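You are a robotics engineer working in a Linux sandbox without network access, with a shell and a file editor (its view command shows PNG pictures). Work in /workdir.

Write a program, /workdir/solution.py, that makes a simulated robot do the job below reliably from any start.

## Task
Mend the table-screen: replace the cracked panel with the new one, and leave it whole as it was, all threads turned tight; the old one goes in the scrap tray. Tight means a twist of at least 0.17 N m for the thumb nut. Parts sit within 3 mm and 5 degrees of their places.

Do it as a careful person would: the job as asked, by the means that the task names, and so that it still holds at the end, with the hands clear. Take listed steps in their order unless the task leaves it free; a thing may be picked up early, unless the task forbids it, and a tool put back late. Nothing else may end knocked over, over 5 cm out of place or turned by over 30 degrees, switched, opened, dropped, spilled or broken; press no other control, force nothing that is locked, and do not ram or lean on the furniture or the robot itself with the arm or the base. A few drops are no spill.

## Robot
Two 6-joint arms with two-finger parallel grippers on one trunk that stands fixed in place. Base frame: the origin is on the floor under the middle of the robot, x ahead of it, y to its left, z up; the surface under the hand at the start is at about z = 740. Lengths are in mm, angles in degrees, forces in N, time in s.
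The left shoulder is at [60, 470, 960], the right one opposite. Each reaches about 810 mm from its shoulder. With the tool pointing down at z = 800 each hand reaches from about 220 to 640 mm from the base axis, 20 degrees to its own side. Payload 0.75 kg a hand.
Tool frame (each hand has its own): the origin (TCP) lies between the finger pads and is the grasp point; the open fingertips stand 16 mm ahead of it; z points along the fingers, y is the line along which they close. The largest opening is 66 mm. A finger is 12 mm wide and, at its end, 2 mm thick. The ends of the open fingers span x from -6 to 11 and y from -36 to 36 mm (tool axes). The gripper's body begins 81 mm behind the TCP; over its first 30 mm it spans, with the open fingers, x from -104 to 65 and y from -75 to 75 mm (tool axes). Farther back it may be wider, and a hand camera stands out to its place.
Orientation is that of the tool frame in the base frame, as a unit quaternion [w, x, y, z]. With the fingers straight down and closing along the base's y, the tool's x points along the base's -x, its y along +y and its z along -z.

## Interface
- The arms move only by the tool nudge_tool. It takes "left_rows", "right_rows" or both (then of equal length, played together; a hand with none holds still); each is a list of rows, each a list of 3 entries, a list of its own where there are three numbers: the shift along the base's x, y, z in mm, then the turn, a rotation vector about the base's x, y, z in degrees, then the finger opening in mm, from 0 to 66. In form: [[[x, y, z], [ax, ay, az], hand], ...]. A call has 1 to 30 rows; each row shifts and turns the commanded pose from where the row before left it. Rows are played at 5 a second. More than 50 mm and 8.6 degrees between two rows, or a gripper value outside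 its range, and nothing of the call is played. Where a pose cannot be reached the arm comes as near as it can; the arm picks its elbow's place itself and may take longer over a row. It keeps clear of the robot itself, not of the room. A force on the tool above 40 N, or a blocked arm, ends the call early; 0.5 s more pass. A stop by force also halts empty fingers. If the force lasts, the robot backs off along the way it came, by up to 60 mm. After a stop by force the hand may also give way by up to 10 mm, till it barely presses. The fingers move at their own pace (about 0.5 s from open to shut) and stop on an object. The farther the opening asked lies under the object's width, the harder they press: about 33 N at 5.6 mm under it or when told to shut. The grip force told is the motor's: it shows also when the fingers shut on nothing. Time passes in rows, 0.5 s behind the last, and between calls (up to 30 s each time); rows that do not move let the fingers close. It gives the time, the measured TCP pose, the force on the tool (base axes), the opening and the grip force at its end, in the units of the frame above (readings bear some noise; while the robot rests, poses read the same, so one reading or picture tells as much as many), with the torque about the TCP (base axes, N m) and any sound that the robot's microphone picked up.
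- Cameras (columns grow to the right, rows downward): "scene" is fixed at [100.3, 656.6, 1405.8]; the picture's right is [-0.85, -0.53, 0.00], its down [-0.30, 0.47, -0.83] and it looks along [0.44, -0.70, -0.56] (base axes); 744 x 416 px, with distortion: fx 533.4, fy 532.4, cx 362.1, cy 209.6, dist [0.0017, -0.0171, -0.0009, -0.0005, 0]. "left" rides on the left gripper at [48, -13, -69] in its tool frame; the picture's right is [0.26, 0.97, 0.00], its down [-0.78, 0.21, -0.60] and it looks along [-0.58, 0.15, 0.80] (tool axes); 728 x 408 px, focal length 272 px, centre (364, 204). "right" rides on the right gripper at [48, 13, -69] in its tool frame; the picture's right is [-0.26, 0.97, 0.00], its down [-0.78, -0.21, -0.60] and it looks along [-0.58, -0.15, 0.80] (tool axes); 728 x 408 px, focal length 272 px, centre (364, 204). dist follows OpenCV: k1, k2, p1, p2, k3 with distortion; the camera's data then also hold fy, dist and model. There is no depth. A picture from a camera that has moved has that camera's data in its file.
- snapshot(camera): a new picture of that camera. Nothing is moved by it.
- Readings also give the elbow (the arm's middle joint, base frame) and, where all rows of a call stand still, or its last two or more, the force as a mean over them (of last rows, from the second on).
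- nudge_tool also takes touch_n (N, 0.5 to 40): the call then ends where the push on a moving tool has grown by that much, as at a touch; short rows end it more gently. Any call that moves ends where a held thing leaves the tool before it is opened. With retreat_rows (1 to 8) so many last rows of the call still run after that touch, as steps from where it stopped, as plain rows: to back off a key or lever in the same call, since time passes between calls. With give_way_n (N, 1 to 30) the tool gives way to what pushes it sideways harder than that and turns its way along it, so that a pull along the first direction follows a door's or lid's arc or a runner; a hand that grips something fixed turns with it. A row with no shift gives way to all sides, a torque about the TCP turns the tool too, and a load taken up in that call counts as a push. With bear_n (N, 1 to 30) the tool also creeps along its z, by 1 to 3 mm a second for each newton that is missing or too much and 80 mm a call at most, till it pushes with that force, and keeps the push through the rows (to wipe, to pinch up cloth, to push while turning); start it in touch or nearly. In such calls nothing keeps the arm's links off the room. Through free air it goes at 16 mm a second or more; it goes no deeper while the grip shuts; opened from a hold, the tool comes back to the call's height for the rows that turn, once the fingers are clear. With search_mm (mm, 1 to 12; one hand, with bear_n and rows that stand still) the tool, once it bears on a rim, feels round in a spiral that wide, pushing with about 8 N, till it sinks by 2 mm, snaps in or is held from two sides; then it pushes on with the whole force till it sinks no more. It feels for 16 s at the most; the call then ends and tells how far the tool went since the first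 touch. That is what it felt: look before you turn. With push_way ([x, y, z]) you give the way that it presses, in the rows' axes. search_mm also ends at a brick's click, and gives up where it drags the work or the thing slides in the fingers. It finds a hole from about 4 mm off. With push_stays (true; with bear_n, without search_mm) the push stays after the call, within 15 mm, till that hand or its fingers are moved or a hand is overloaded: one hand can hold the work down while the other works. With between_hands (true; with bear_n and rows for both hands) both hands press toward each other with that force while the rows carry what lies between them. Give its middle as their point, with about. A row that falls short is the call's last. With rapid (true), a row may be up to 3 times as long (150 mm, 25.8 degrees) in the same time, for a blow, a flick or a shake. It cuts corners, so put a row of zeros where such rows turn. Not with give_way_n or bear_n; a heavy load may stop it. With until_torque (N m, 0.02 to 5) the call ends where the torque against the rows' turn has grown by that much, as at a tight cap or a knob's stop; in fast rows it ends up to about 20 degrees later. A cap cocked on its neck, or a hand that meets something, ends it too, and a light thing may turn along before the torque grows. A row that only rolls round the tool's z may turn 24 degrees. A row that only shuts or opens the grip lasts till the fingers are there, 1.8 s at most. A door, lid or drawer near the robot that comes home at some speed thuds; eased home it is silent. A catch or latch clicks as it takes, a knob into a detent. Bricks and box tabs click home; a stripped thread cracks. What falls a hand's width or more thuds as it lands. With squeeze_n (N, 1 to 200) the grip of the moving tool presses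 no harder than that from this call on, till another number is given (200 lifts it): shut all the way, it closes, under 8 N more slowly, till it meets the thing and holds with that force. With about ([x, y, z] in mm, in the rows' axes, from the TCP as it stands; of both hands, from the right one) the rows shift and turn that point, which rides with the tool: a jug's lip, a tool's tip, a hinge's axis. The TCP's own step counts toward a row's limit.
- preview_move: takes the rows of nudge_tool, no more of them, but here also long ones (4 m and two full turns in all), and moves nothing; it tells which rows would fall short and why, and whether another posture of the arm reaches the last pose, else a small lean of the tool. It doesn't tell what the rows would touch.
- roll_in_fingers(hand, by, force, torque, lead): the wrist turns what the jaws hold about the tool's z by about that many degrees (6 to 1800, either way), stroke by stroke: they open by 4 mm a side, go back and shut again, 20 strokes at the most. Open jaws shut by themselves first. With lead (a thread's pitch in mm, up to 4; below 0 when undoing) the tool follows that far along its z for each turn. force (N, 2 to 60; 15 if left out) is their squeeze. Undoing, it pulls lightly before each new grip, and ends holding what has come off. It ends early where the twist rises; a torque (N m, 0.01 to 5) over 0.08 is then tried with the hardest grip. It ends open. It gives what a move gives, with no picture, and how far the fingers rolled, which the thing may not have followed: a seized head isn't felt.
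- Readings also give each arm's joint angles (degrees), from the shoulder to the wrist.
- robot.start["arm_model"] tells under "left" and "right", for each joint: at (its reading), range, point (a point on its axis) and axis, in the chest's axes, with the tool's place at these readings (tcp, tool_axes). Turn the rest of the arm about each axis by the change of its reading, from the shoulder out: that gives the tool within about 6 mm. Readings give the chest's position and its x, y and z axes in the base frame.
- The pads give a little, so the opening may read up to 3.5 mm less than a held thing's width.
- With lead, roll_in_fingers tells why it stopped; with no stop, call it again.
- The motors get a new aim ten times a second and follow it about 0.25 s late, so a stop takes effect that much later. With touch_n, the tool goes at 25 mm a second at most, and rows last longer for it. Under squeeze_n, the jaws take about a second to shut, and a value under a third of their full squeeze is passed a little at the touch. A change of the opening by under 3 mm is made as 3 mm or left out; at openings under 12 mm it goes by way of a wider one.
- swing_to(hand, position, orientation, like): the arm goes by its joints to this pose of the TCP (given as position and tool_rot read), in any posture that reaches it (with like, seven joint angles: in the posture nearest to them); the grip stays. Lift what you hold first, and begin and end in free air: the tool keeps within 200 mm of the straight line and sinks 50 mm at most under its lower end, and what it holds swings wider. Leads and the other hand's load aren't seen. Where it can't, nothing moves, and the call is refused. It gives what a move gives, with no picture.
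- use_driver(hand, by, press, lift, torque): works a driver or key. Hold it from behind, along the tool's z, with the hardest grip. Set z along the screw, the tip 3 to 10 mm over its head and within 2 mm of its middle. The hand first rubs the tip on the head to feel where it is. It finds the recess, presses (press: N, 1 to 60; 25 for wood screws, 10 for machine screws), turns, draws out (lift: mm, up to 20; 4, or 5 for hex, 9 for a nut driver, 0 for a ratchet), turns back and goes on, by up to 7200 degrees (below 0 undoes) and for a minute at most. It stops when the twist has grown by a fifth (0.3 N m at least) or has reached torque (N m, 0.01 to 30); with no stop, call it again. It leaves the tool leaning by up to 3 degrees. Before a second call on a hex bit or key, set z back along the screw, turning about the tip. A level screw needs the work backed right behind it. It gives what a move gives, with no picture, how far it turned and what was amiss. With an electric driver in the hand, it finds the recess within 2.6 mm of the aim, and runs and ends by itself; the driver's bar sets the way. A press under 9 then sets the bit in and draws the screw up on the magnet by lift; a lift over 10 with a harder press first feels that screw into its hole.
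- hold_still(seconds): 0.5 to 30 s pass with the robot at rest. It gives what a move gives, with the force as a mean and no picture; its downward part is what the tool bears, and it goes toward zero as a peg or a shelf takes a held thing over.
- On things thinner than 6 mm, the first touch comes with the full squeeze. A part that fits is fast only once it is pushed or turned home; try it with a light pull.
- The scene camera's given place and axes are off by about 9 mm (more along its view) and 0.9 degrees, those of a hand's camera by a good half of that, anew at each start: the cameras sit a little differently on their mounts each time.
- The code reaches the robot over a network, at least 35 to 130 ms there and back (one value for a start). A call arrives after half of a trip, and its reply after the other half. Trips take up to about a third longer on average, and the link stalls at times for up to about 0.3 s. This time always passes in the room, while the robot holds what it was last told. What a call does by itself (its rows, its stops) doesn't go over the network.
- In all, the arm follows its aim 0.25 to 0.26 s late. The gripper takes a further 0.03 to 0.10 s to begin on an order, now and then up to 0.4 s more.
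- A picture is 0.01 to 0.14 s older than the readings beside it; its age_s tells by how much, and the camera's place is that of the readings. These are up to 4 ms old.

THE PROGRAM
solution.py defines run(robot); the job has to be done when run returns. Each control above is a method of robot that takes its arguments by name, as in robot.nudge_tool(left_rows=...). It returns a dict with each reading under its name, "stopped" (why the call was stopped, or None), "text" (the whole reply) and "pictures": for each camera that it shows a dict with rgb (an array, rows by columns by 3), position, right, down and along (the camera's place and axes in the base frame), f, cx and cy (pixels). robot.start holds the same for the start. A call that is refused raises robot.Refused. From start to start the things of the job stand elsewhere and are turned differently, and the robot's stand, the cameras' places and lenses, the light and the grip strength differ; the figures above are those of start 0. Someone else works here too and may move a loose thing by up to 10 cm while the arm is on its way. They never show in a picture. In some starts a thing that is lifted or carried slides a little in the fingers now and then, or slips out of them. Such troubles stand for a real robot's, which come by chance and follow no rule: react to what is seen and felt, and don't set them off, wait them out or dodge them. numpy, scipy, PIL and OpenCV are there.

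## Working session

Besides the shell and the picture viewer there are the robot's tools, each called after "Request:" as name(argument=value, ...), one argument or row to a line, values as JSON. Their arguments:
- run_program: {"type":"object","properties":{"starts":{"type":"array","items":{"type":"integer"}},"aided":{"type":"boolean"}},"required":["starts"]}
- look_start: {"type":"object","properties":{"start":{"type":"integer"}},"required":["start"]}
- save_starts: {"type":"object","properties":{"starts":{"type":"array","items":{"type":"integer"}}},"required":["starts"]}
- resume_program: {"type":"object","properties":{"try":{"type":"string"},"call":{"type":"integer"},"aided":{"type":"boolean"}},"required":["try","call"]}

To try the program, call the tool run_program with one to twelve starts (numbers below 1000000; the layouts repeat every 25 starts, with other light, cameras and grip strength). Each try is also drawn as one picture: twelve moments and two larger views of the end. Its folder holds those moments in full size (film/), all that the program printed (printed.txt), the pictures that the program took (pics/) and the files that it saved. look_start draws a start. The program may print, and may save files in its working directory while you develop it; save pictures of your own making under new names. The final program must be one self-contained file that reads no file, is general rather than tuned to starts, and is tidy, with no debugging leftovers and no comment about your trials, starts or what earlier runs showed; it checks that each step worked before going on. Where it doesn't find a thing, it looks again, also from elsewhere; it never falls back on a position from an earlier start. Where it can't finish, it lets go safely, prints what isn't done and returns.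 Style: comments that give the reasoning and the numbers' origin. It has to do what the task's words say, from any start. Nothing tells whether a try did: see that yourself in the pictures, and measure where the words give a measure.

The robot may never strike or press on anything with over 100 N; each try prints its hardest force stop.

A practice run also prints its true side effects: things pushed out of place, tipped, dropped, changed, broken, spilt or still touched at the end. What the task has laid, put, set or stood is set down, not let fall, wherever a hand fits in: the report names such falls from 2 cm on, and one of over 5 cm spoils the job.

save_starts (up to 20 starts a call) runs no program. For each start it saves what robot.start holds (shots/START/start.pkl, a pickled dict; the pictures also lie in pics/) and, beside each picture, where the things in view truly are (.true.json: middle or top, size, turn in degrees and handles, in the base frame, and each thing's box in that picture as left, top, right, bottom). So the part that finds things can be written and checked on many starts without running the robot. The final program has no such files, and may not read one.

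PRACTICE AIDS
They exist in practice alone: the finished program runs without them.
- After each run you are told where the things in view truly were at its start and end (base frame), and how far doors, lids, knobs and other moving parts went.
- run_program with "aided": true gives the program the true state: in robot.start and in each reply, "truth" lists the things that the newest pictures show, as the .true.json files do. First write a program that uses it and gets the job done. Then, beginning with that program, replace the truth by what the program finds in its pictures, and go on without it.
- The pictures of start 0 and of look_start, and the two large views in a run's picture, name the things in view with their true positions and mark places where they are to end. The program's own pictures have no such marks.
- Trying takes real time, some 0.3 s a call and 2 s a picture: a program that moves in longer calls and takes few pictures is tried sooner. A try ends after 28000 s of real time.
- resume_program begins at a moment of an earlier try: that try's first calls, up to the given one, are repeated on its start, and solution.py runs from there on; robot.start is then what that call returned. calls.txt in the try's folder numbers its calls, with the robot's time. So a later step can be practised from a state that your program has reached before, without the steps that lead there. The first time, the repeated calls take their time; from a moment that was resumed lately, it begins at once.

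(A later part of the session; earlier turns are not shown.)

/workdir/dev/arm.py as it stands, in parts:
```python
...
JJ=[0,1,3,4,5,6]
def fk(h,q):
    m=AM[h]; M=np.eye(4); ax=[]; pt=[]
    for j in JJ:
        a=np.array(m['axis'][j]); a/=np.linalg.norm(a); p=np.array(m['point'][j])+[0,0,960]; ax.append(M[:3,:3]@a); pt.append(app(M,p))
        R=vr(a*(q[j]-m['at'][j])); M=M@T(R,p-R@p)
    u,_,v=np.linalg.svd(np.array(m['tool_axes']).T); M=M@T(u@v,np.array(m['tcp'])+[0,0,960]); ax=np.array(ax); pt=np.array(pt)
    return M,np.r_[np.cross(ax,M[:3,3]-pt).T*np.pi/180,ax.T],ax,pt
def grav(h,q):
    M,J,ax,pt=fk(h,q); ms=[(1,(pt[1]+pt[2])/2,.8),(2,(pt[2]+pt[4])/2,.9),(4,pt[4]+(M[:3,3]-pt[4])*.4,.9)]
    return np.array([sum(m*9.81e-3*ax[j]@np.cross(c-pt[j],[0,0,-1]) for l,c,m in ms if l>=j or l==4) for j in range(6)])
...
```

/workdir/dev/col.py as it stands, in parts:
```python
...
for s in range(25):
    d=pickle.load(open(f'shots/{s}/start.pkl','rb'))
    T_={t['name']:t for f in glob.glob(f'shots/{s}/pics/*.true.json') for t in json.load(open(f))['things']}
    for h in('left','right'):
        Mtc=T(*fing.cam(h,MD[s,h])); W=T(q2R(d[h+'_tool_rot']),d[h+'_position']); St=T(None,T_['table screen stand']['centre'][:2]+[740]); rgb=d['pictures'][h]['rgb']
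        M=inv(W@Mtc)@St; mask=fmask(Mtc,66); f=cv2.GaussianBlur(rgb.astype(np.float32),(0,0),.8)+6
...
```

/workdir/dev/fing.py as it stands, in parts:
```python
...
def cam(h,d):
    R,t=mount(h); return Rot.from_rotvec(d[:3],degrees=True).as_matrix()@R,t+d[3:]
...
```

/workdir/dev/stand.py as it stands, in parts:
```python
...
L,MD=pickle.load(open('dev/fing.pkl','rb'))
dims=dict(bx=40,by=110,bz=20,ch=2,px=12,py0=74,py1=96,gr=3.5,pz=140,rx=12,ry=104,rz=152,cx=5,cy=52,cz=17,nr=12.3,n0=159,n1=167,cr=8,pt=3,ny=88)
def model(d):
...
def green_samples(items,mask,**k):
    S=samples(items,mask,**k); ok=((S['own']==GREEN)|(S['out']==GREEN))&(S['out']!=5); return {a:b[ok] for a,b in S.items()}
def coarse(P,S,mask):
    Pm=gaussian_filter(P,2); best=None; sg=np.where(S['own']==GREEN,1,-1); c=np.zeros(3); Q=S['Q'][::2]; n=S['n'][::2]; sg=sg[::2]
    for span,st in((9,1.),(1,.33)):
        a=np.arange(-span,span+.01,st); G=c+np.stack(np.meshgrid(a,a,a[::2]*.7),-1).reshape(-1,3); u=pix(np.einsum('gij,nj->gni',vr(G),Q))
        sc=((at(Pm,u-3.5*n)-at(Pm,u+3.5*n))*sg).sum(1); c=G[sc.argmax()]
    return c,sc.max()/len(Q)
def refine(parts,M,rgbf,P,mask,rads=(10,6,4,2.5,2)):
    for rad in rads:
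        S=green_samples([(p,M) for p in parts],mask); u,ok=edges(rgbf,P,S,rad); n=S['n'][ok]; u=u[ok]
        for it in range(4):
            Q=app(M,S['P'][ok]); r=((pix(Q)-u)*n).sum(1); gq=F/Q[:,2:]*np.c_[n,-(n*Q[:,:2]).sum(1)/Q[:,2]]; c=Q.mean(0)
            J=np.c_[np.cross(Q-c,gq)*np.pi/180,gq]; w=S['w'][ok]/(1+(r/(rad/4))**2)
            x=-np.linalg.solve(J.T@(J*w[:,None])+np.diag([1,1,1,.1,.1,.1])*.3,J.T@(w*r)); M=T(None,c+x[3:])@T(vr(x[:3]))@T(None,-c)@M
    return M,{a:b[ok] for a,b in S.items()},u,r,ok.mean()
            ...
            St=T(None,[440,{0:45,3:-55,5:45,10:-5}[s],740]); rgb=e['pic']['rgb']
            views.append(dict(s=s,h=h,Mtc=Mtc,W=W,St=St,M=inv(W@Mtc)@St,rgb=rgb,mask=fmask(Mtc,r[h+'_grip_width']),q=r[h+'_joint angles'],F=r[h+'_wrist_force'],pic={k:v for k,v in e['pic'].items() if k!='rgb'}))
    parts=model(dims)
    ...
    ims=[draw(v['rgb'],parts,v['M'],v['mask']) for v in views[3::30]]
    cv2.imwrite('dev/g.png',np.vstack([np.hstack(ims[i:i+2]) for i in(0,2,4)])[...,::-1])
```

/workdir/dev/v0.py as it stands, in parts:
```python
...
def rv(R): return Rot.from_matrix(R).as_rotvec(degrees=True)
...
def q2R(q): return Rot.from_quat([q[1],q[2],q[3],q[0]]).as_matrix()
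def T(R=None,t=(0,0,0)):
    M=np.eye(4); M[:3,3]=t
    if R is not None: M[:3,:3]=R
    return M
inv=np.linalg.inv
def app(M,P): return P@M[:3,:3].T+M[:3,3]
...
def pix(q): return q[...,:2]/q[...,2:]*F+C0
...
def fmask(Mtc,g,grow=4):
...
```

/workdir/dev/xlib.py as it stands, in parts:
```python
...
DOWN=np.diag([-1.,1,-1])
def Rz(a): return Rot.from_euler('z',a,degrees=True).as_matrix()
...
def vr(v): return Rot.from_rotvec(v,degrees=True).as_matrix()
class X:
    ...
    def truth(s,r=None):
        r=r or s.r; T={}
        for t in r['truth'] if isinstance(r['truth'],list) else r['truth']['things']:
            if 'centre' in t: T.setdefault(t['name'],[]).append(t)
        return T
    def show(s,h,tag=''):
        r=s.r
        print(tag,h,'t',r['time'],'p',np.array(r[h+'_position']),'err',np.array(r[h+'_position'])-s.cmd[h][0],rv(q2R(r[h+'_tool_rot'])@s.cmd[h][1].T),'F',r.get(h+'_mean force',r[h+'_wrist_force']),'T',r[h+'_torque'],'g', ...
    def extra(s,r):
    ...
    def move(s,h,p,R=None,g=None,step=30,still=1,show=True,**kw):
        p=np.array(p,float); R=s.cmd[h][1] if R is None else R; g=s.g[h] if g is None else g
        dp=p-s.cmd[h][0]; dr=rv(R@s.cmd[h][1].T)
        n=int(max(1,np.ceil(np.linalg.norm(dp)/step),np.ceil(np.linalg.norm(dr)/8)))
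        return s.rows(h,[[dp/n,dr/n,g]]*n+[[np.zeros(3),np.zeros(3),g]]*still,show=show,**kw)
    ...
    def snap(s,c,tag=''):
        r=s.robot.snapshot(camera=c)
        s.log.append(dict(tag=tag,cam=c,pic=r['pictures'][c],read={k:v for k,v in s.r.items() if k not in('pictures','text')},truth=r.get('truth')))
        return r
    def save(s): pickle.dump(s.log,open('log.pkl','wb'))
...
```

```bash
cd /workdir; cat > solution.py <<'E'
import sys; sys.path.insert(0,'/workdir/dev')
from xlib import *
def run(robot):
    x=X(robot)
    S=np.array(x.truth()['table screen stand'][0]['centre']); S[2]=0
    rng=np.random.default_rng(int(abs(S[1])))
    park={'left':[250,400,1060],'right':[250,-400,1060]}
    x.move('left',park['left'],DOWN,show=False); x.move('right',park['right'],DOWN,show=False)
    D=[]
    for h,sg in(('left',1),('right',-1)):
        for base,R0 in (([350,sg*60,960],DOWN),([350,sg*200,1000],Rz(-sg*80)@DOWN)):
            x.move(h,base,R0,show=False)
            for k in range(36):
                a=[8,3,1.5][k%3]
                p=x.cmd[h][0]+rng.normal(0,a,3) if k%6 else base+rng.normal(0,8,3)
                R=vr(rng.normal(0,a/6,3))@x.cmd[h][1] if k%6 else R0
                x.move(h,p,R,still=2,show=False)
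                D.append(dict(h=h,cmd=list(x.cmd[h]),read={k:v for k,v in x.r.items() if k not in('pictures','text','truth')}))
        x.move(h,[370,S[1]+sg*88,965],DOWN,show=False)
        for a in (0,30,60,90,120,90,30,-30,-60,-90,-120,-60,0):
            x.move(h,x.cmd[h][0],Rz(a)@DOWN,show=False); x.snap(h,'roll')
        x.move(h,[300,S[1]+sg*150,1040],DOWN,show=False)
        x.move(h,park[h],DOWN,show=False)
    x.save(); pickle.dump(D,open('d.pkl','wb'))
E
```

```text
(no output)
```

Request:
run_program(
  starts=[3,10],
  aided=true,
)

```text
start 3: the program ran to its end; ended at 247 s after 208 calls; force stops 0; side effects: none; picture: runs/006_start3/film.png
truly, at the start (base frame, mm): new panel middle [341.0, 151.0, 807.0], turned 12.0 degrees; crest rail middle [440.0, -55.0, 894.0], turned -90.0 degrees; thumb nut middle [440.0, 33.0, 899.0], turned -90.0 degrees; thumb nut middle [440.0, -143.0, 899.0], turned -90.0 degrees; cracked panel middle [440.0, -55.0, 819.0], turned -90.0 degrees; scrap tray top [369.0, -302.0, 744.0], turned -91.0 degrees; slotted holder middle [341.0, 151.0, 755.0], turned 12.0 degrees; table screen stand middle [440.0, -55.0, 822.0], turned -90.0 degrees; scrap tray middle [369.0, -302.0, 755.0], turned -91.0 degrees; table screen leaflet middle [614.0, 15.0, 873.0], turned -90.0 degrees
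truly, at the end (base frame, mm): new panel middle [341.0, 151.0, 807.0], turned 12.0 degrees; crest rail middle [440.0, -55.0, 894.0], turned -90.0 degrees; thumb nut middle [440.0, 33.0, 899.0], turned -90.0 degrees; thumb nut middle [440.0, -143.0, 899.0], turned -90.0 degrees; cracked panel middle [440.0, -55.0, 819.0], turned -90.0 degrees; scrap tray top [369.0, -302.0, 744.0], turned -91.0 degrees; red t-shirt middle [383.0, 450.0, 770.0], its own corners (two of the hem, then the upper outer ends) [[306.0, 471.0, 742.0], [372.0, 421.0, 745.0], [371.0, 364.0, 741.0], [328.0, 539.0, 741.0]], the middle of its top edge [482.0, 425.0, 749.0], 18% lying open; scrap tray middle [369.0, -302.0, 755.0], turned -91.0 degrees; slotted holder middle [341.0, 151.0, 755.0], turned 12.0 degrees

start 10: the program ran to its end; ended at 246 s after 208 calls; force stops 0; side effects: none; picture: runs/006_start10/film.png
truly, at the start (base frame, mm): new panel middle [409.0, 220.0, 807.0], turned -13.0 degrees; crest rail middle [440.0, -5.0, 894.0], turned -90.0 degrees; thumb nut middle [440.0, 83.0, 899.0], turned -90.0 degrees; thumb nut middle [440.0, -93.0, 899.0], turned -90.0 degrees; cracked panel middle [440.0, -5.0, 819.0], turned -90.0 degrees; scrap tray top [386.0, -234.0, 744.0], turned -96.0 degrees; scrap tray middle [386.0, -234.0, 755.0], turned -96.0 degrees; slotted holder middle [409.0, 220.0, 755.0], turned -13.0 degrees; table screen stand middle [440.0, -5.0, 822.0], turned -90.0 degrees; table screen leaflet middle [610.0, 94.0, 873.0], turned -87.0 degrees; red t-shirt middle [383.0, 500.0, 770.0], its own corners (two of the hem, then the upper outer ends) [[306.0, 521.0, 742.0], [372.0, 471.0, 745.0], [371.0, 414.0, 741.0], [328.0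, 589.0, 741.0]], the middle of its top edge [482.0, 475.0, 749.0], 18% lying open
truly, at the end (base frame, mm): new panel middle [409.0, 220.0, 807.0], turned -13.0 degrees; crest rail middle [440.0, -5.0, 894.0], turned -90.0 degrees; thumb nut middle [440.0, 83.0, 899.0], turned -90.0 degrees; thumb nut middle [440.0, -93.0, 899.0], turned -90.0 degrees; cracked panel middle [440.0, -5.0, 819.0], turned -90.0 degrees; scrap tray top [386.0, -234.0, 744.0], turned -96.0 degrees; red t-shirt middle [383.0, 500.0, 770.0], its own corners (two of the hem, then the upper outer ends) [[306.0, 521.0, 742.0], [372.0, 471.0, 745.0], [371.0, 414.0, 741.0], [328.0, 589.0, 741.0]], the middle of its top edge [482.0, 475.0, 749.0], 18% lying open; scrap tray middle [386.0, -234.0, 755.0], turned -96.0 degrees; slotted holder middle [409.0, 220.0, 755.0], turned -13.0 degrees
```

```bash
cd /workdir; cat > dev/fric.py <<'E'
import sys,pickle; sys.path.insert(0,'dev')
from arm import *
def ik(h,q,W):
    q=np.array(q,float)
    for i in range(6):
        M,J,_,_=fk(h,q); q[JJ]+=np.linalg.solve(J,np.r_[W[:3,3]-M[:3,3],rv(W[:3,:3]@M[:3,:3].T)])
    return q
rows=[]
for s in(3,10):
    D=pickle.load(open(f'runs/006_start{s}/d.pkl','rb'))
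    for b in range(4):
        A=[]
        for d in D[b*36:b*36+36]:
            h=d['h']; r=d['read']; q0=r[h+'_joint angles']; q=ik(h,q0,T(q2R(r[h+'_tool_rot']),r[h+'_position'])); c=ik(h,q0,T(d['cmd'][1],d['cmd'][0]))
            J=fk(h,q)[1]; tau=J[:3].T@np.array(r[h+'_mean force'])*180/np.pi/1000+J[3:].T@np.array(r[h+'_torque'])
            A.append(np.r_[q[JJ],(c-q)[JJ],tau,grav(h,q),(q-q0)[JJ]])
        A=np.array(A); e=A[:,6:12]; tau=A[:,12:18]
        fit=np.array([np.polyfit(e[:,j],tau[:,j],1) for j in range(6)]); res=np.array([np.std(e[:,j]-(tau[:,j]-fit[j,1])/fit[j,0]) for j in range(6)])
        print(s,h,'lo',np.percentile(e,6,axis=0),'hi',np.percentile(e,94,axis=0),'grav',A[:,18:24].mean(0)[1:5]); print('      tau lo',np.percentile(tau,6,axis=0),'hi',np.percentile(tau,94,axis=0),'kp',fit[:,0],'res',res)
        rows.append(A)
print(np.concatenate(rows)[:,24:].std(0))
import matplotlib; matplotlib.use('Agg'); import matplotlib.pyplot as plt
f,ax=plt.subplots(3,6,figsize=(18,8))
for j in range(6):
    for A in (rows[0],rows[5]): ax[0,j].plot(np.diff(A[:,j]),A[1:,6+j],'.'); ax[1,j].plot(A[:,6+j],A[:,12+j],'.')
    A=rows[0]; ax[2,j].plot(A[:,j],'.-'); ax[2,j].plot(A[:,j]+A[:,6+j],'.-')
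plt.tight_layout(); plt.savefig('dev/g.png',dpi=80)
E
python3 dev/fric.py
```

```text
3 left lo [-0.22 -1.01 -1.46 -0.35  0.1  -0.34] hi [ 0.14  1.05 -0.01  0.23  0.98  0.27] grav [ 8.48  3.95 -0.01 -0.  ]
      tau lo [-0.22 -0.51 -3.18 -0.1  -2.64 -0.03] hi [0.19 1.43 3.01 0.11 2.14 0.02] kp [-0.36  0.51 -3.99 -0.24  1.58 -0.02] res [0.34 1.26 0.42 0.21 1.11 0.92]
3 left lo [ 0.45 -1.52  0.66 -1.73 -2.15  0.48] hi [ 0.96 -0.17  1.87 -1.12 -1.53  1.18] grav [ 6.19  3.89 -0.02 -0.02]
      tau lo [-0.18 -0.39 -2.46 -0.15 -1.63 -0.03] hi [0.14 1.2  2.36 0.09 1.29 0.04] kp [-0.14  0.05 -4.12 -0.17  3.27 -0.03] res [ 0.66 10.34  0.24  0.38  0.27  0.75]
3 right lo [-0.32 -1.36 -1.27 -0.2  -0.15 -0.59] hi [0.12 0.6  0.1  0.32 0.61 0.16] grav [ 8.46  3.93  0.   -0.01]
      tau lo [-0.17 -0.8  -2.97 -0.1  -2.36 -0.04] hi [0.23 1.49 2.64 0.1  2.01 0.04] kp [-0.41  0.13 -3.82 -0.12  2.57 -0.03] res [0.27 6.05 0.3  0.5  0.53 0.76]
3 right lo [ 0.23 -1.36  0.19 -1.36 -1.69  0.13] hi [ 0.75  0.07  1.26 -0.73 -0.92  0.96] grav [ 6.1   3.89 -0.02 -0.02]
      tau lo [-0.16 -0.47 -2.29 -0.12 -1.54 -0.04] hi [0.2  1.03 2.03 0.15 1.11 0.04] kp [-0.36 -0.02 -3.55 -0.15  0.13 -0.01] res [ 0.27 30.44  0.29  0.54  7.7   1.88]
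10 left lo [-0.32 -1.52 -0.95 -0.24 -0.41 -0.46] hi [0.07 0.55 0.54 0.38 0.46 0.12] grav [ 8.41  3.94  0.   -0.01]
      tau lo [-0.24 -0.52 -2.87 -0.12 -2.32 -0.03] hi [0.18 1.19 2.63 0.13 1.8  0.03] kp [-0.56  0.41 -3.2  -0.3   1.94 -0.02] res [0.19 1.33 0.46 0.2  0.79 1.08]
10 left lo [ 0.1  -1.59  0.47 -1.16 -1.77  0.09] hi [ 0.52 -0.18  1.35 -0.66 -1.22  0.83] grav [ 6.09  3.9  -0.01 -0.01]
      tau lo [-0.23 -0.66 -2.18 -0.11 -1.46 -0.03] hi [0.13 1.05 2.1  0.13 1.19 0.04] kp [-0.59 -0.24 -3.19 -0.11  0.19 -0.01] res [0.16 2.05 0.39 0.62 5.12 1.74]
10 right lo [-0.35 -1.28 -1.25  0.02  0.08 -0.47] hi [0.07 0.54 0.23 0.43 0.86 0.33] grav [ 8.34  3.93  0.   -0.01]
      tau lo [-0.2  -0.65 -3.19 -0.08 -2.38 -0.04] hi [0.21 1.18 3.03 0.13 2.05 0.04] kp [-0.39  0.87 -4.43 -0.18  3.33 -0.04] res [0.3  0.45 0.34 0.34 0.5  0.63]
10 right lo [ 0.12 -1.5   0.03 -1.33 -1.35  0.36] hi [ 0.71  0.09  1.16 -0.76 -0.84  1.02] grav [ 6.31  3.9  -0.02 -0.02]
      tau lo [-0.2  -0.61 -2.5  -0.14 -1.62 -0.03] hi [0.19 1.29 2.55 0.13 1.41 0.03] kp [-0.38 -0.12 -3.89 -0.19  0.73 -0.03] res [0.25 4.77 0.28 0.41 1.4  0.56]
[0.04 0.05 0.07 0.05 0.07 0.06]Traceback (most recent call last):
  File "/workdir/dev/fric.py", line 22, in <module>
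    import matplotlib; matplotlib.use('Agg'); import matplotlib.pyplot as plt
    ^^^^^^^^^^^^^^^^^
ModuleNotFoundError: No module named 'matplotlib'
```

```bash
cd /workdir; python3 - <<'E'
s=open('dev/fric.py').read()
s=s[:s.index("import matplotlib")].replace("        print(s,h,'lo'","        if 0: print(s,h,'lo'")
s+='''
def plot(series,w=440,h=260):
    im=np.full((h,w,3),255,np.uint8); X=np.concatenate([s[0] for s in series]); Y=np.concatenate([s[1] for s in series])
    f=lambda x,y:(int(30+(x-X.min())/np.ptp(X)*(w-40)),int(h-20-(y-Y.min())/np.ptp(Y)*(h-40)))
    for (x,y,line),c in zip(series,[(255,0,0),(0,0,255),(0,150,0),(0,0,0)]*3):
        for i in range(len(x)):
            cv2.circle(im,f(x[i],y[i]),2,c,-1)
            if line and i: cv2.line(im,f(x[i-1],y[i-1]),f(x[i],y[i]),c,1)
    cv2.putText(im,f'x {X.min():.2f}..{X.max():.2f} y {Y.min():.2f}..{Y.max():.2f}',(5,12),0,.45,(0,0,0)); return im
k=np.arange(36)
cv2.imwrite('dev/g.png',np.vstack([np.hstack([plot([(k,A[:,j],1),(k,A[:,j]+A[:,6+j],1)]) for j in(0,1,2,4)]) for A in(rows[0],rows[5])]+[np.hstack([plot([(np.diff(A[:,j]),A[1:,6+j],0) for A in rows[:3]]) for j in(0,1,2,4)])]))
'''
open('dev/fric.py','w').write(s)
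E
python3 dev/fric.py
```

```text
[0.04 0.05 0.07 0.05 0.07 0.06]
```

View /workdir/dev/g.png

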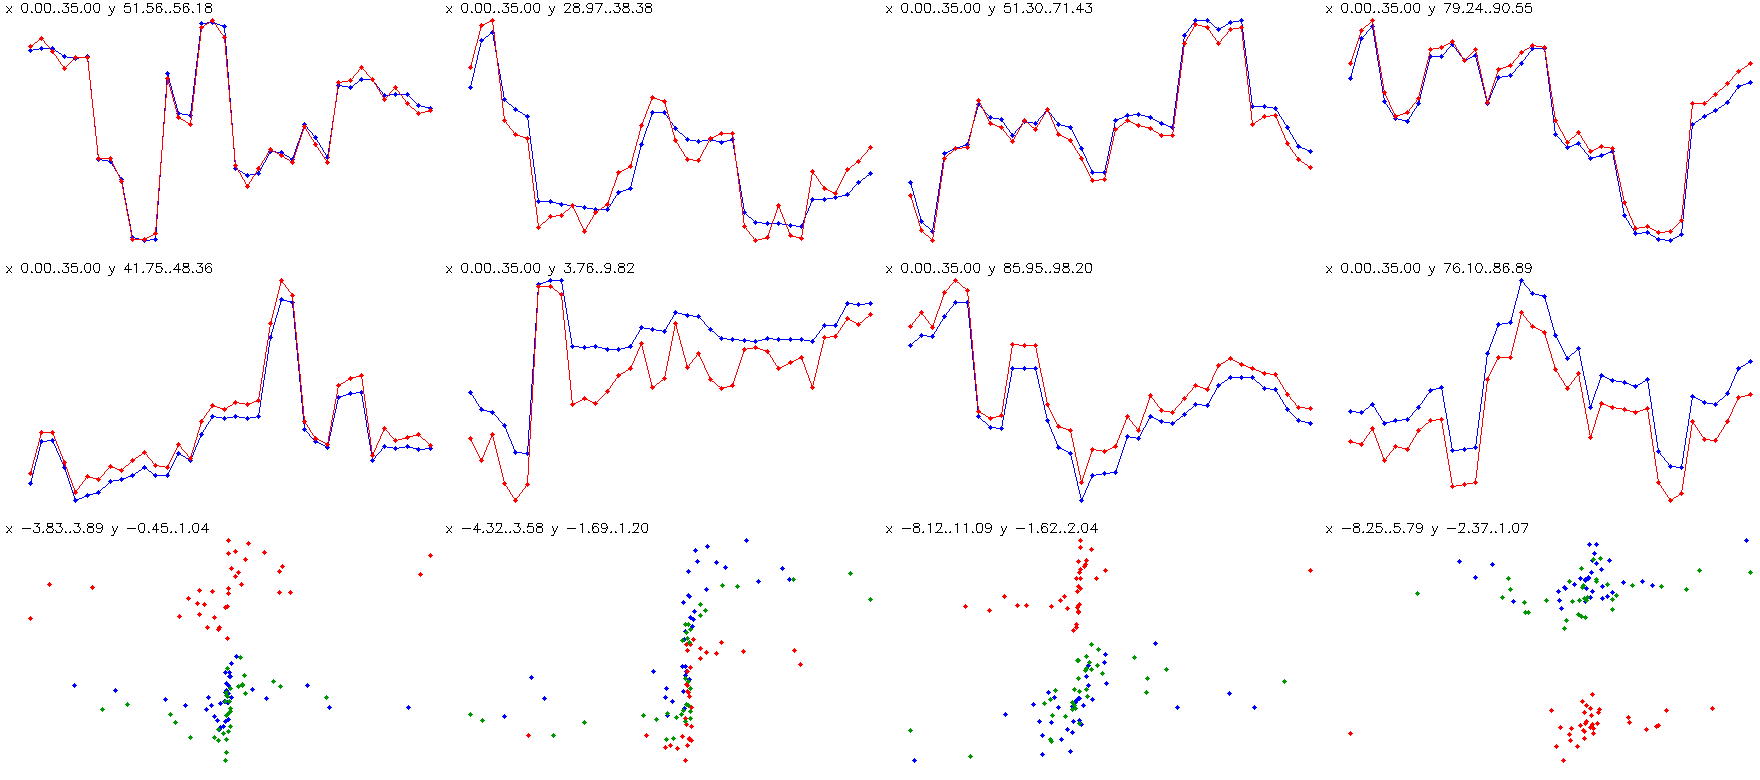

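```bash
cd /workdir; cat > dev/fric2.py <<'E'
import sys,pickle; sys.path.insert(0,'dev')
from arm import *
def ik(h,q,W):
    q=np.array(q,float)
    for i in range(6):
        M,J,_,_=fk(h,q); q[JJ]+=np.linalg.solve(J,np.r_[W[:3,3]-M[:3,3],rv(W[:3,:3]@M[:3,:3].T)])
    return q
for s in(3,10):
    D=pickle.load(open(f'runs/006_start{s}/d.pkl','rb'))
    for b in range(4):
        A=[];X=[]
        for d in D[b*36:b*36+36]:
            h=d['h']; r=d['read']; q0=r[h+'_joint angles']; q=ik(h,q0,T(q2R(r[h+'_tool_rot']),r[h+'_position'])); c=ik(h,q0,T(d['cmd'][1],d['cmd'][0]))
            M,J,ax,pt=fk(h,q); Fm=np.array(r[h+'_mean force']); Tq=np.array(r[h+'_torque'])
            tau=np.r_[np.cross(ax[:3],pt[4]-pt[:3])@Fm/1000,ax[3:]@Tq]
            A.append(np.r_[(c-q)[JJ],tau]); X.append(np.r_[Fm,Tq,1])
        A=np.array(A); e=A[:,:6]; tau=A[:,6:]; X=np.array(X)
        fit=np.array([np.polyfit(tau[:,j],e[:,j],1) for j in range(6)]); res=np.array([np.std(e[:,j]-np.polyval(fit[j],tau[:,j])) for j in range(6)])
        print(s,h[0],'deg/Nm',fit[:,0],'res',res,'sd',e.std(0),'full',(e-X@np.linalg.lstsq(X,e,rcond=None)[0]).std(0)); 
        if s==3: print('      tau',np.percentile(tau,6,axis=0),np.percentile(tau,94,axis=0))
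E
python3 dev/fric2.py
cat > dev/roll.py <<'E'
import sys,pickle; sys.path.insert(0,'dev')
from stand import *
from arm import fk,JJ
dims.update(px=10.8,py0=73.2,py1=97.8,n0=156.3,n1=167.3,cy=48,bz=21.3,by=108.8,ch=3.2,rx=11.8,ry=103.8,nr=12.1,rz=151.8)
parts=model(dims)
for s in(3,10):
  log=pickle.load(open(f'runs/006_start{s}/log.pkl','rb'))
  for h in('left','right'):
    out=[];ws=[]
    for e in log:
        if e['cam']!=h: continue
        d=e['read']; Mtc=T(*fing.cam(h,MD[s,h])); W=T(q2R(d[h+'_tool_rot']),d[h+'_position']); St=T(None,[440,{3:-55,10:-5}[s],740]); rgb=e['pic']['rgb']
        M=inv(W@Mtc)@St; mask=fmask(Mtc,66); f=cv2.GaussianBlur(rgb.astype(np.float32),(0,0),.8)+6
        fin=cv2.erode(mask,np.ones((25,25),np.uint8))>0; fin&=f.mean(2)<80; m=np.median(f[fin],0)
        a=np.log(f[...,1]/f[...,0])-np.log(m[1]/m[0]); b=np.log(f[...,1]/f[...,2])-np.log(m[1]/m[2]); P=np.clip((np.minimum(a,b)-.06)/.1,0,1)
        S=green_samples([(p,M) for p in parts],mask); c,sc=coarse(P,S,mask); M=T(vr(c))@M
        M,S,u,r,fr=refine(parts,M,rgb.astype(np.float32),P,mask)
        Wt=St@inv(M)@inv(Mtc); dp=Wt[:3,3]-W[:3,3]; dr=rv(Wt[:3,:3]@W[:3,:3].T)
        if s==3: print(s,h[0],d[h+'_joint angles'][6],f'{fr:.2f} {len(u)}',W[:3,3],dp,dr)
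        if fr>.7 and len(u)>60: out.append(np.r_[dp,dr]); ws.append(W[:3,:3])
    out=np.array(out); A=np.concatenate([np.c_[np.eye(2),w[:2,:2]] for w in ws])
    for sl in(slice(0,2),slice(3,5)):
        x=np.linalg.lstsq(A,out[:,sl].ravel(),rcond=None)[0]; print(s,h,'tool-fixed part',x[2:],'res',np.std(out[:,sl].ravel()-A@x).round(2))
E
OMP_NUM_THREADS=1 python3 dev/roll.py
```

```text
3 l deg/Nm [-0.41 -0.53 -0.43 -2.36 -0.77 -2.92] res [0.11 0.18 0.33 0.13 0.25 0.21] sd [0.12 0.73 0.44 0.2  0.27 0.22] full [0.08 0.19 0.29 0.11 0.24 0.18]
      tau [-0.19 -1.03 -0.73 -0.08 -0.2  -0.03] [0.15 2.19 1.04 0.08 0.19 0.02]
3 l deg/Nm [-0.59 -0.52 -0.39 -2.56 -0.79 -2.92] res [0.16 0.15 0.21 0.14 0.17 0.22] sd [0.18 0.53 0.38 0.2  0.21 0.23] full [0.13 0.14 0.19 0.12 0.15 0.19]
      tau [-0.14 -0.76 -0.87 -0.09 -0.2  -0.03] [0.13 1.72 1.11 0.08 0.18 0.04]
3 r deg/Nm [-0.75 -0.54 -0.51 -1.84 -0.83 -2.35] res [0.13 0.15 0.28 0.14 0.22 0.21] sd [0.16 0.71 0.45 0.17 0.27 0.22] full [0.12 0.13 0.22 0.12 0.19 0.19]
      tau [-0.17 -1.1  -0.73 -0.07 -0.21 -0.04] [0.22 2.14 1.   0.08 0.2  0.04]
3 r deg/Nm [-0.88 -0.49 -0.37 -2.44 -0.81 -1.79] res [0.15 0.19 0.22 0.16 0.21 0.27] sd [0.18 0.5  0.36 0.2  0.25 0.28] full [0.1  0.15 0.21 0.14 0.19 0.19]
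      tau [-0.15 -0.85 -0.81 -0.07 -0.22 -0.04] [0.19 1.79 1.05 0.07 0.22 0.04]
10 l deg/Nm [-0.8  -0.54 -0.59 -1.91 -0.99 -1.72] res [0.11 0.23 0.35 0.13 0.27 0.19] sd [0.15 0.73 0.51 0.2  0.31 0.19] full [0.1  0.21 0.34 0.13 0.26 0.16]
10 l deg/Nm [-0.79 -0.48 -0.29 -1.38 -0.46 -1.52] res [0.1  0.17 0.23 0.13 0.18 0.23] sd [0.14 0.5  0.31 0.16 0.19 0.23] full [0.1  0.16 0.23 0.12 0.17 0.18]
10 r deg/Nm [-0.65 -0.51 -0.48 -1.25 -0.55 -3.56] res [0.12 0.17 0.3  0.13 0.22 0.23] sd [0.14 0.66 0.47 0.15 0.24 0.25] full [0.13 0.16 0.21 0.11 0.18 0.19]
10 r deg/Nm [-1.08 -0.52 -0.34 -1.45 -0.41 -4.07] res [0.15 0.19 0.24 0.15 0.17 0.21] sd [0.2  0.5  0.38 0.18 0.18 0.22] full [0.14 0.2  0.2  0.14 0.16 0.17]
3 l 54.4 0.97 111 [369.3  35.1 965.2] [ 1.86 -0.01 -0.4 ] [ 2.72 -2.56 -4.39]
3 l 84.5 0.82 87 [370.7  34.2 965. ] [ 1.86 -0.33 -0.2 ] [ 2.88 -2.65 -4.21]
3 l 114.9 0.88 51 [370.   34.6 965.9] [ 0.76 -0.94  1.56] [ 3.06 -2.82 -4.3 ]
3 l 144.9 0.97 39 [370.   34.8 965.7] [ 1.68 -0.87  0.92] [ 3.03 -2.7  -3.92]
3 l 174.9 1.00 23 [369.7  34.2 966.1] [ 5.71  3.56 -9.31] [ 2.27 -1.77 -2.73]
3 l 145.2 0.97 39 [371.   33.1 958. ] [ 1.21 -0.67  1.64] [ 3.   -2.61 -4.19]
3 l 85.2 0.89 86 [369.7  32.8 953.2] [ 1.74 -0.26 -0.04] [ 2.85 -2.65 -4.29]
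3 l 24.6 0.89 108 [369.3  32.9 954.1] [ 1.68 -0.1  -0.48] [ 2.63 -2.51 -4.3 ]
3 l -5.5 0.91 128 [369.1  33.7 960. ] [ 1.46 -0.18 -0.44] [ 2.81 -2.38 -4.1 ]
3 l -35.5 0.98 128 [370.   33.2 965.3] [ 1.34 -0.35 -0.2 ] [ 2.95 -2.32 -4.01]
3 l -65.6 0.97 84 [369.5  34.4 966.1] [ 1.68  0.1  -0.27] [ 2.82 -2.1  -4.15]
3 l -5.9 0.91 127 [370.6  33.  955.2] [ 1.56  0.17 -0.5 ] [ 2.68 -2.37 -4.1 ]
3 l 54.1 0.97 110 [371.   34.4 953.1] [ 1.69  0.12 -0.35] [ 2.81 -2.53 -4.43]
3 left tool-fixed part [-0.02 -0.15] res 0.16
3 left tool-fixed part [ 0.18 -0.15] res 0.06
3 r 46.1 0.94 134 [ 369.6 -145.6  966. ] [ 0.72  5.82 -2.49] [-0.3  -4.46  2.99]
3 r 16.6 0.91 94 [ 368.7 -144.6  965.8] [ 0.59  6.25 -2.36] [-0.2  -4.32  3.01]
3 r -13.5 0.95 147 [ 367.8 -144.   966. ] [-0.04  6.53 -2.24] [-0.26 -4.14  2.81]
3 r -44.2 0.99 132 [ 367.8 -143.7  965.5] [-0.19  6.56 -2.06] [-0.46 -3.98  2.7 ]
3 r -73.7 1.00 97 [ 368.3 -144.7  965.7] [ 0.46  6.88 -2.83] [-0.79 -3.77  2.89]
3 r -44.1 0.98 132 [ 368.7 -144.6  965.9] [ 0.12  6.57 -1.83] [-0.54 -3.84  2.78]
3 r 16.0 0.92 94 [ 370.1 -144.3  961.4] [ 1.04  6.38 -2.63] [-0.39 -4.13  2.96]
3 r 76.4 0.92 113 [ 370.1 -144.3  960. ] [ 0.15  6.66 -1.63] [-0.62 -4.5   2.98]
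3 r 106.9 0.84 58 [ 369.4 -145.7  960.7] [-0.12  7.13 -0.89] [-0.78 -4.41  2.93]
3 r 136.8 1.00 47 [ 368.4 -145.3  962.6] [ 0.54  6.03 -1.94] [-0.77 -4.1   3.23]
3 r 166.8 1.00 31 [ 368.1 -145.3  965. ] [ 0.78  5.87 -2.37] [-0.73 -3.95  3.03]
3 r 107.3 0.84 59 [ 369.6 -144.3  961.8] [-0.32  7.41 -0.65] [-0.79 -4.39  2.95]
3 r 46.8 0.92 132 [ 368.9 -143.1  961.5] [ 0.52  6.01 -2.04] [-0.49 -4.45  3.08]
3 right tool-fixed part [-0.31 -0.12] res 0.3
3 right tool-fixed part [-0.33 -0.24] res 0.08
10 left tool-fixed part [-0.09 -0.04] res 0.27
10 left tool-fixed part [ 0.05 -0.1 ] res 0.09
10 right tool-fixed part [-0.2 -0.3] res 0.37
10 right tool-fixed part [-0.35 -0.02] res 0.11
```

```bash
cd /workdir; python3 - <<'E'
import pickle
for s in (3,):
  for e in pickle.load(open(f'runs/006_start{s}/log.pkl','rb')):
    h=e['cam']; d=e['read']; print(h[0],d['time'],d[h+'_position'],d[h+'_joint angles'],d[h+'_wrist_force'],d[h+'_torque'],d['stopped'])
E
```

```text
l 99.5 [369.3, 35.1, 965.2] [54.6, 38.5, 0.0, 50.1, 0.1, 91.3, 54.4] [-6.6, 10.4, -2.3] [-0.16, -0.05, -0.04] None
l 101.1 [370.7, 34.2, 965.0] [54.7, 38.8, 0.0, 49.6, -0.5, 91.3, 84.5] [-2.0, 2.7, -0.6] [-0.02, 0.02, 0.02] None
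l 102.7 [370.0, 34.6, 965.9] [54.9, 39.2, 0.0, 48.9, -0.9, 92.2, 114.9] [-2.8, 3.6, -0.6] [-0.02, 0.08, -0.02] None
l 104.3 [370.0, 34.8, 965.7] [55.0, 40.0, 0.0, 47.5, -1.3, 93.6, 144.9] [-7.9, 10.4, -3.4] [-0.16, -0.07, -0.02] None
l 106.0 [369.7, 34.2, 966.1] [55.0, 41.1, 0.0, 45.3, -1.2, 95.5, 174.9] [-8.6, 11.1, -3.1] [-0.12, -0.16, -0.01] None
l 107.6 [371.0, 33.1, 958.0] [55.0, 41.2, 0.0, 46.7, -1.3, 93.8, 145.2] [7.2, -9.8, 2.4] [0.12, 0.11, 0.01] None
l 110.0 [369.7, 32.8, 953.2] [55.0, 40.3, 0.0, 49.3, -0.9, 91.5, 85.2] [5.6, -9.6, 0.7] [0.1, -0.02, -0.01] None
l 112.4 [369.3, 32.9, 954.1] [54.5, 40.2, 0.0, 49.3, 0.6, 91.6, 24.6] [8.3, -10.8, 1.9] [0.17, 0.06, 0.03] None
l 114.1 [369.1, 33.7, 960.0] [54.2, 40.1, 0.0, 48.3, 1.2, 92.8, -5.5] [-3.2, 4.6, -2.9] [-0.02, -0.1, -0.01] None
l 115.7 [370.0, 33.2, 965.3] [54.1, 40.3, 0.0, 46.9, 1.3, 93.8, -35.5] [3.4, -3.1, 2.7] [0.2, 0.04, 0.0] None
l 117.3 [369.5, 34.4, 966.1] [54.1, 40.7, 0.0, 46.0, 1.2, 95.0, -65.6] [-5.5, 8.3, -2.7] [-0.11, 0.02, -0.01] None
l 119.7 [370.6, 33.0, 955.2] [54.1, 40.8, 0.0, 48.0, 1.3, 92.7, -5.9] [9.1, -11.8, 2.6] [0.08, 0.12, 0.01] None
l 122.1 [371.0, 34.4, 953.1] [54.4, 39.9, 0.0, 50.0, 0.1, 91.0, 54.1] [9.8, -12.8, 2.2] [0.08, 0.14, -0.03] None
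r 220.3 [369.6, -145.6, 966.0] [46.3, 19.2, 0.0, 82.0, 0.1, 79.0, 46.1] [-4.9, -6.0, -1.3] [0.07, -0.18, -0.01] None
r 221.9 [368.7, -144.6, 965.8] [46.3, 19.2, 0.0, 82.0, 0.5, 79.0, 16.6] [-2.0, -2.9, 0.1] [-0.01, 0.08, -0.01] None
r 223.5 [367.8, -144.0, 966.0] [46.3, 19.2, 0.0, 82.0, 0.9, 79.1, -13.5] [-2.2, -2.1, 0.5] [-0.02, 0.02, -0.02] None
r 225.1 [367.8, -143.7, 965.5] [46.2, 19.7, 0.0, 81.3, 1.2, 80.0, -44.2] [-6.4, -5.9, -2.1] [0.11, -0.14, -0.03] None
r 226.7 [368.3, -144.7, 965.7] [46.2, 19.9, 0.0, 81.0, 0.8, 80.4, -73.7] [-2.4, -3.8, 0.0] [0.05, 0.04, -0.03] None
r 228.3 [368.7, -144.6, 965.9] [46.2, 20.0, 0.0, 80.7, 0.7, 80.7, -44.1] [-1.7, -2.6, 0.5] [-0.09, 0.05, 0.04] None
r 230.8 [370.1, -144.3, 961.4] [46.2, 20.0, 0.0, 81.6, 0.5, 79.2, 16.0] [5.2, 5.2, 1.3] [-0.12, 0.09, -0.02] None
r 233.2 [370.1, -144.3, 960.0] [46.5, 19.9, 0.0, 82.0, -0.3, 78.7, 76.4] [1.3, 1.4, -1.0] [0.08, -0.12, -0.01] None
r 234.8 [369.4, -145.7, 960.7] [46.7, 19.9, 0.0, 81.9, -0.8, 79.3, 106.9] [-0.9, 1.2, -1.3] [0.04, 0.07, -0.04] None
r 236.4 [368.4, -145.3, 962.6] [46.9, 19.9, 0.0, 81.5, -0.9, 79.8, 136.8] [-0.7, -1.0, -1.0] [-0.06, -0.04, 0.03] None
r 238.0 [368.1, -145.3, 965.0] [46.9, 19.9, 0.0, 81.0, -0.8, 80.6, 166.8] [-3.3, -5.1, -0.6] [0.1, -0.1, -0.01] None
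r 240.4 [369.6, -144.3, 961.8] [46.9, 19.9, 0.0, 81.7, -1.0, 79.2, 107.3] [4.3, 6.2, 1.3] [-0.17, 0.12, -0.01] None
r 242.9 [368.9, -143.1, 961.5] [46.6, 19.9, 0.0, 81.7, 0.1, 79.1, 46.8] [2.5, 2.4, 1.0] [-0.01, -0.08, 0.0] None
```

```bash
cd /workdir; cat > dev/top.py <<'E'
import sys,pickle,json,glob; sys.path.insert(0,'dev')
from stand import *
from arm import *
dims.update(px=10.8,py0=73.2,py1=97.8,n0=156.3,n1=167.3,cy=48,bz=21.3,by=108.8,ch=3.2,rx=11.8,ry=103.8,nr=12.1,rz=151.8)
parts=model(dims)
print([np.round(rv(q2R(pickle.load(open(f'shots/{s}/start.pkl','rb'))[h+'_tool_rot'])@np.diag([-1,1,-1])),1).tolist() for s in range(0,25,4) for h in('left','right')])
ims=[]
for s in(0,1,2,4,11,17,18,21,23):
    d=pickle.load(open(f'shots/{s}/start.pkl','rb'))
    TT={t['name']:t for f in glob.glob(f'shots/{s}/pics/*.true.json') for t in json.load(open(f))['things']}
    c0=TT['table screen stand']['centre']
    xs,ys=np.meshgrid(np.arange(700,200,-1.5),np.arange(c0[1]+550,c0[1]-450,-1.5),indexing='ij'); G=np.stack([xs,ys,xs*0+740],-1); out=np.zeros(xs.shape+(3,),np.uint8)
    for h in('right','left'):
        Mtc=T(*fing.cam(h,MD[s,h])); W=T(q2R(d[h+'_tool_rot']),d[h+'_position']); St=T(None,c0[:2]+[740]); rgb=d['pictures'][h]['rgb']
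        M=inv(W@Mtc)@St; mask=fmask(Mtc,66); f=cv2.GaussianBlur(rgb.astype(np.float32),(0,0),.8)+6
        fin=cv2.erode(mask,np.ones((25,25),np.uint8))>0; fin&=f.mean(2)<80; m=np.median(f[fin],0)
        a=np.log(f[...,1]/f[...,0])-np.log(m[1]/m[0]); b=np.log(f[...,1]/f[...,2])-np.log(m[1]/m[2]); P=np.clip((np.minimum(a,b)-.06)/.1,0,1)
        S=green_samples([(p,M) for p in parts],mask); c,sc=coarse(P,S,mask); M=T(vr(c))@M
        M,S,u,r,fr=refine(parts,M,rgb.astype(np.float32),P,mask)
        U=pix(app(M@inv(St),G)).astype(np.float32); im=cv2.remap(rgb,U[...,0],U[...,1],cv2.INTER_LINEAR); ok=cv2.remap(1-mask,U[...,0],U[...,1],cv2.INTER_NEAREST)>0
        if h=='left': ok&=(ys>c0[1])|(out.sum(2)==0)
        out[ok]=im[ok]
    f=lambda x,y:(int((c0[1]+550-y)/1.5),int((700-x)/1.5))
    for x in range(200,700,50): cv2.line(out,f(x,2000),f(x,-2000),(90,90,255),1) if x in(250,300,350) else 0; cv2.putText(out,str(x),f(x,c0[1]+548),0,.35,(255,255,0))
    for n,t in TT.items():
        if 'size' in t and 'centre' in t and n not in('thumb nut','crest rail'):
            cv2.polylines(out,[np.int32([f(*p) for p in cv2.boxPoints((t['centre'][:2],t['size'][:2],t['yaw']))])],True,(255,0,0),1)
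    for sy in(470,-470): cv2.circle(out,f(60,sy),int(569/1.5),(0,255,255),1)
    cv2.putText(out,f'{s} {c0[:2]}',(60,14),0,.5,(255,255,0)); ims.append(out)
cv2.imwrite('dev/g.png',np.vstack([np.hstack(ims[i:i+3]) for i in(0,3,6)])[...,::-1])
E
OMP_NUM_THREADS=1 python3 dev/top.py
```

```text
[[0.7, 0.5, -0.2], [-0.8, 0.6, 0.3], [0.5, 0.6, -0.1], [-0.7, 0.5, 0.3], [0.5, 0.7, -0.1], [-0.8, 0.5, 0.1], [0.6, 0.5, -0.3], [-0.7, 0.5, 0.2], [0.7, 0.5, -0.2], [-0.6, 0.7, 0.2], [0.7, 0.5, -0.2], [-0.6, 0.6, 0.3], [0.6, 0.5, -0.2], [-0.7, 0.5, 0.2]]
```

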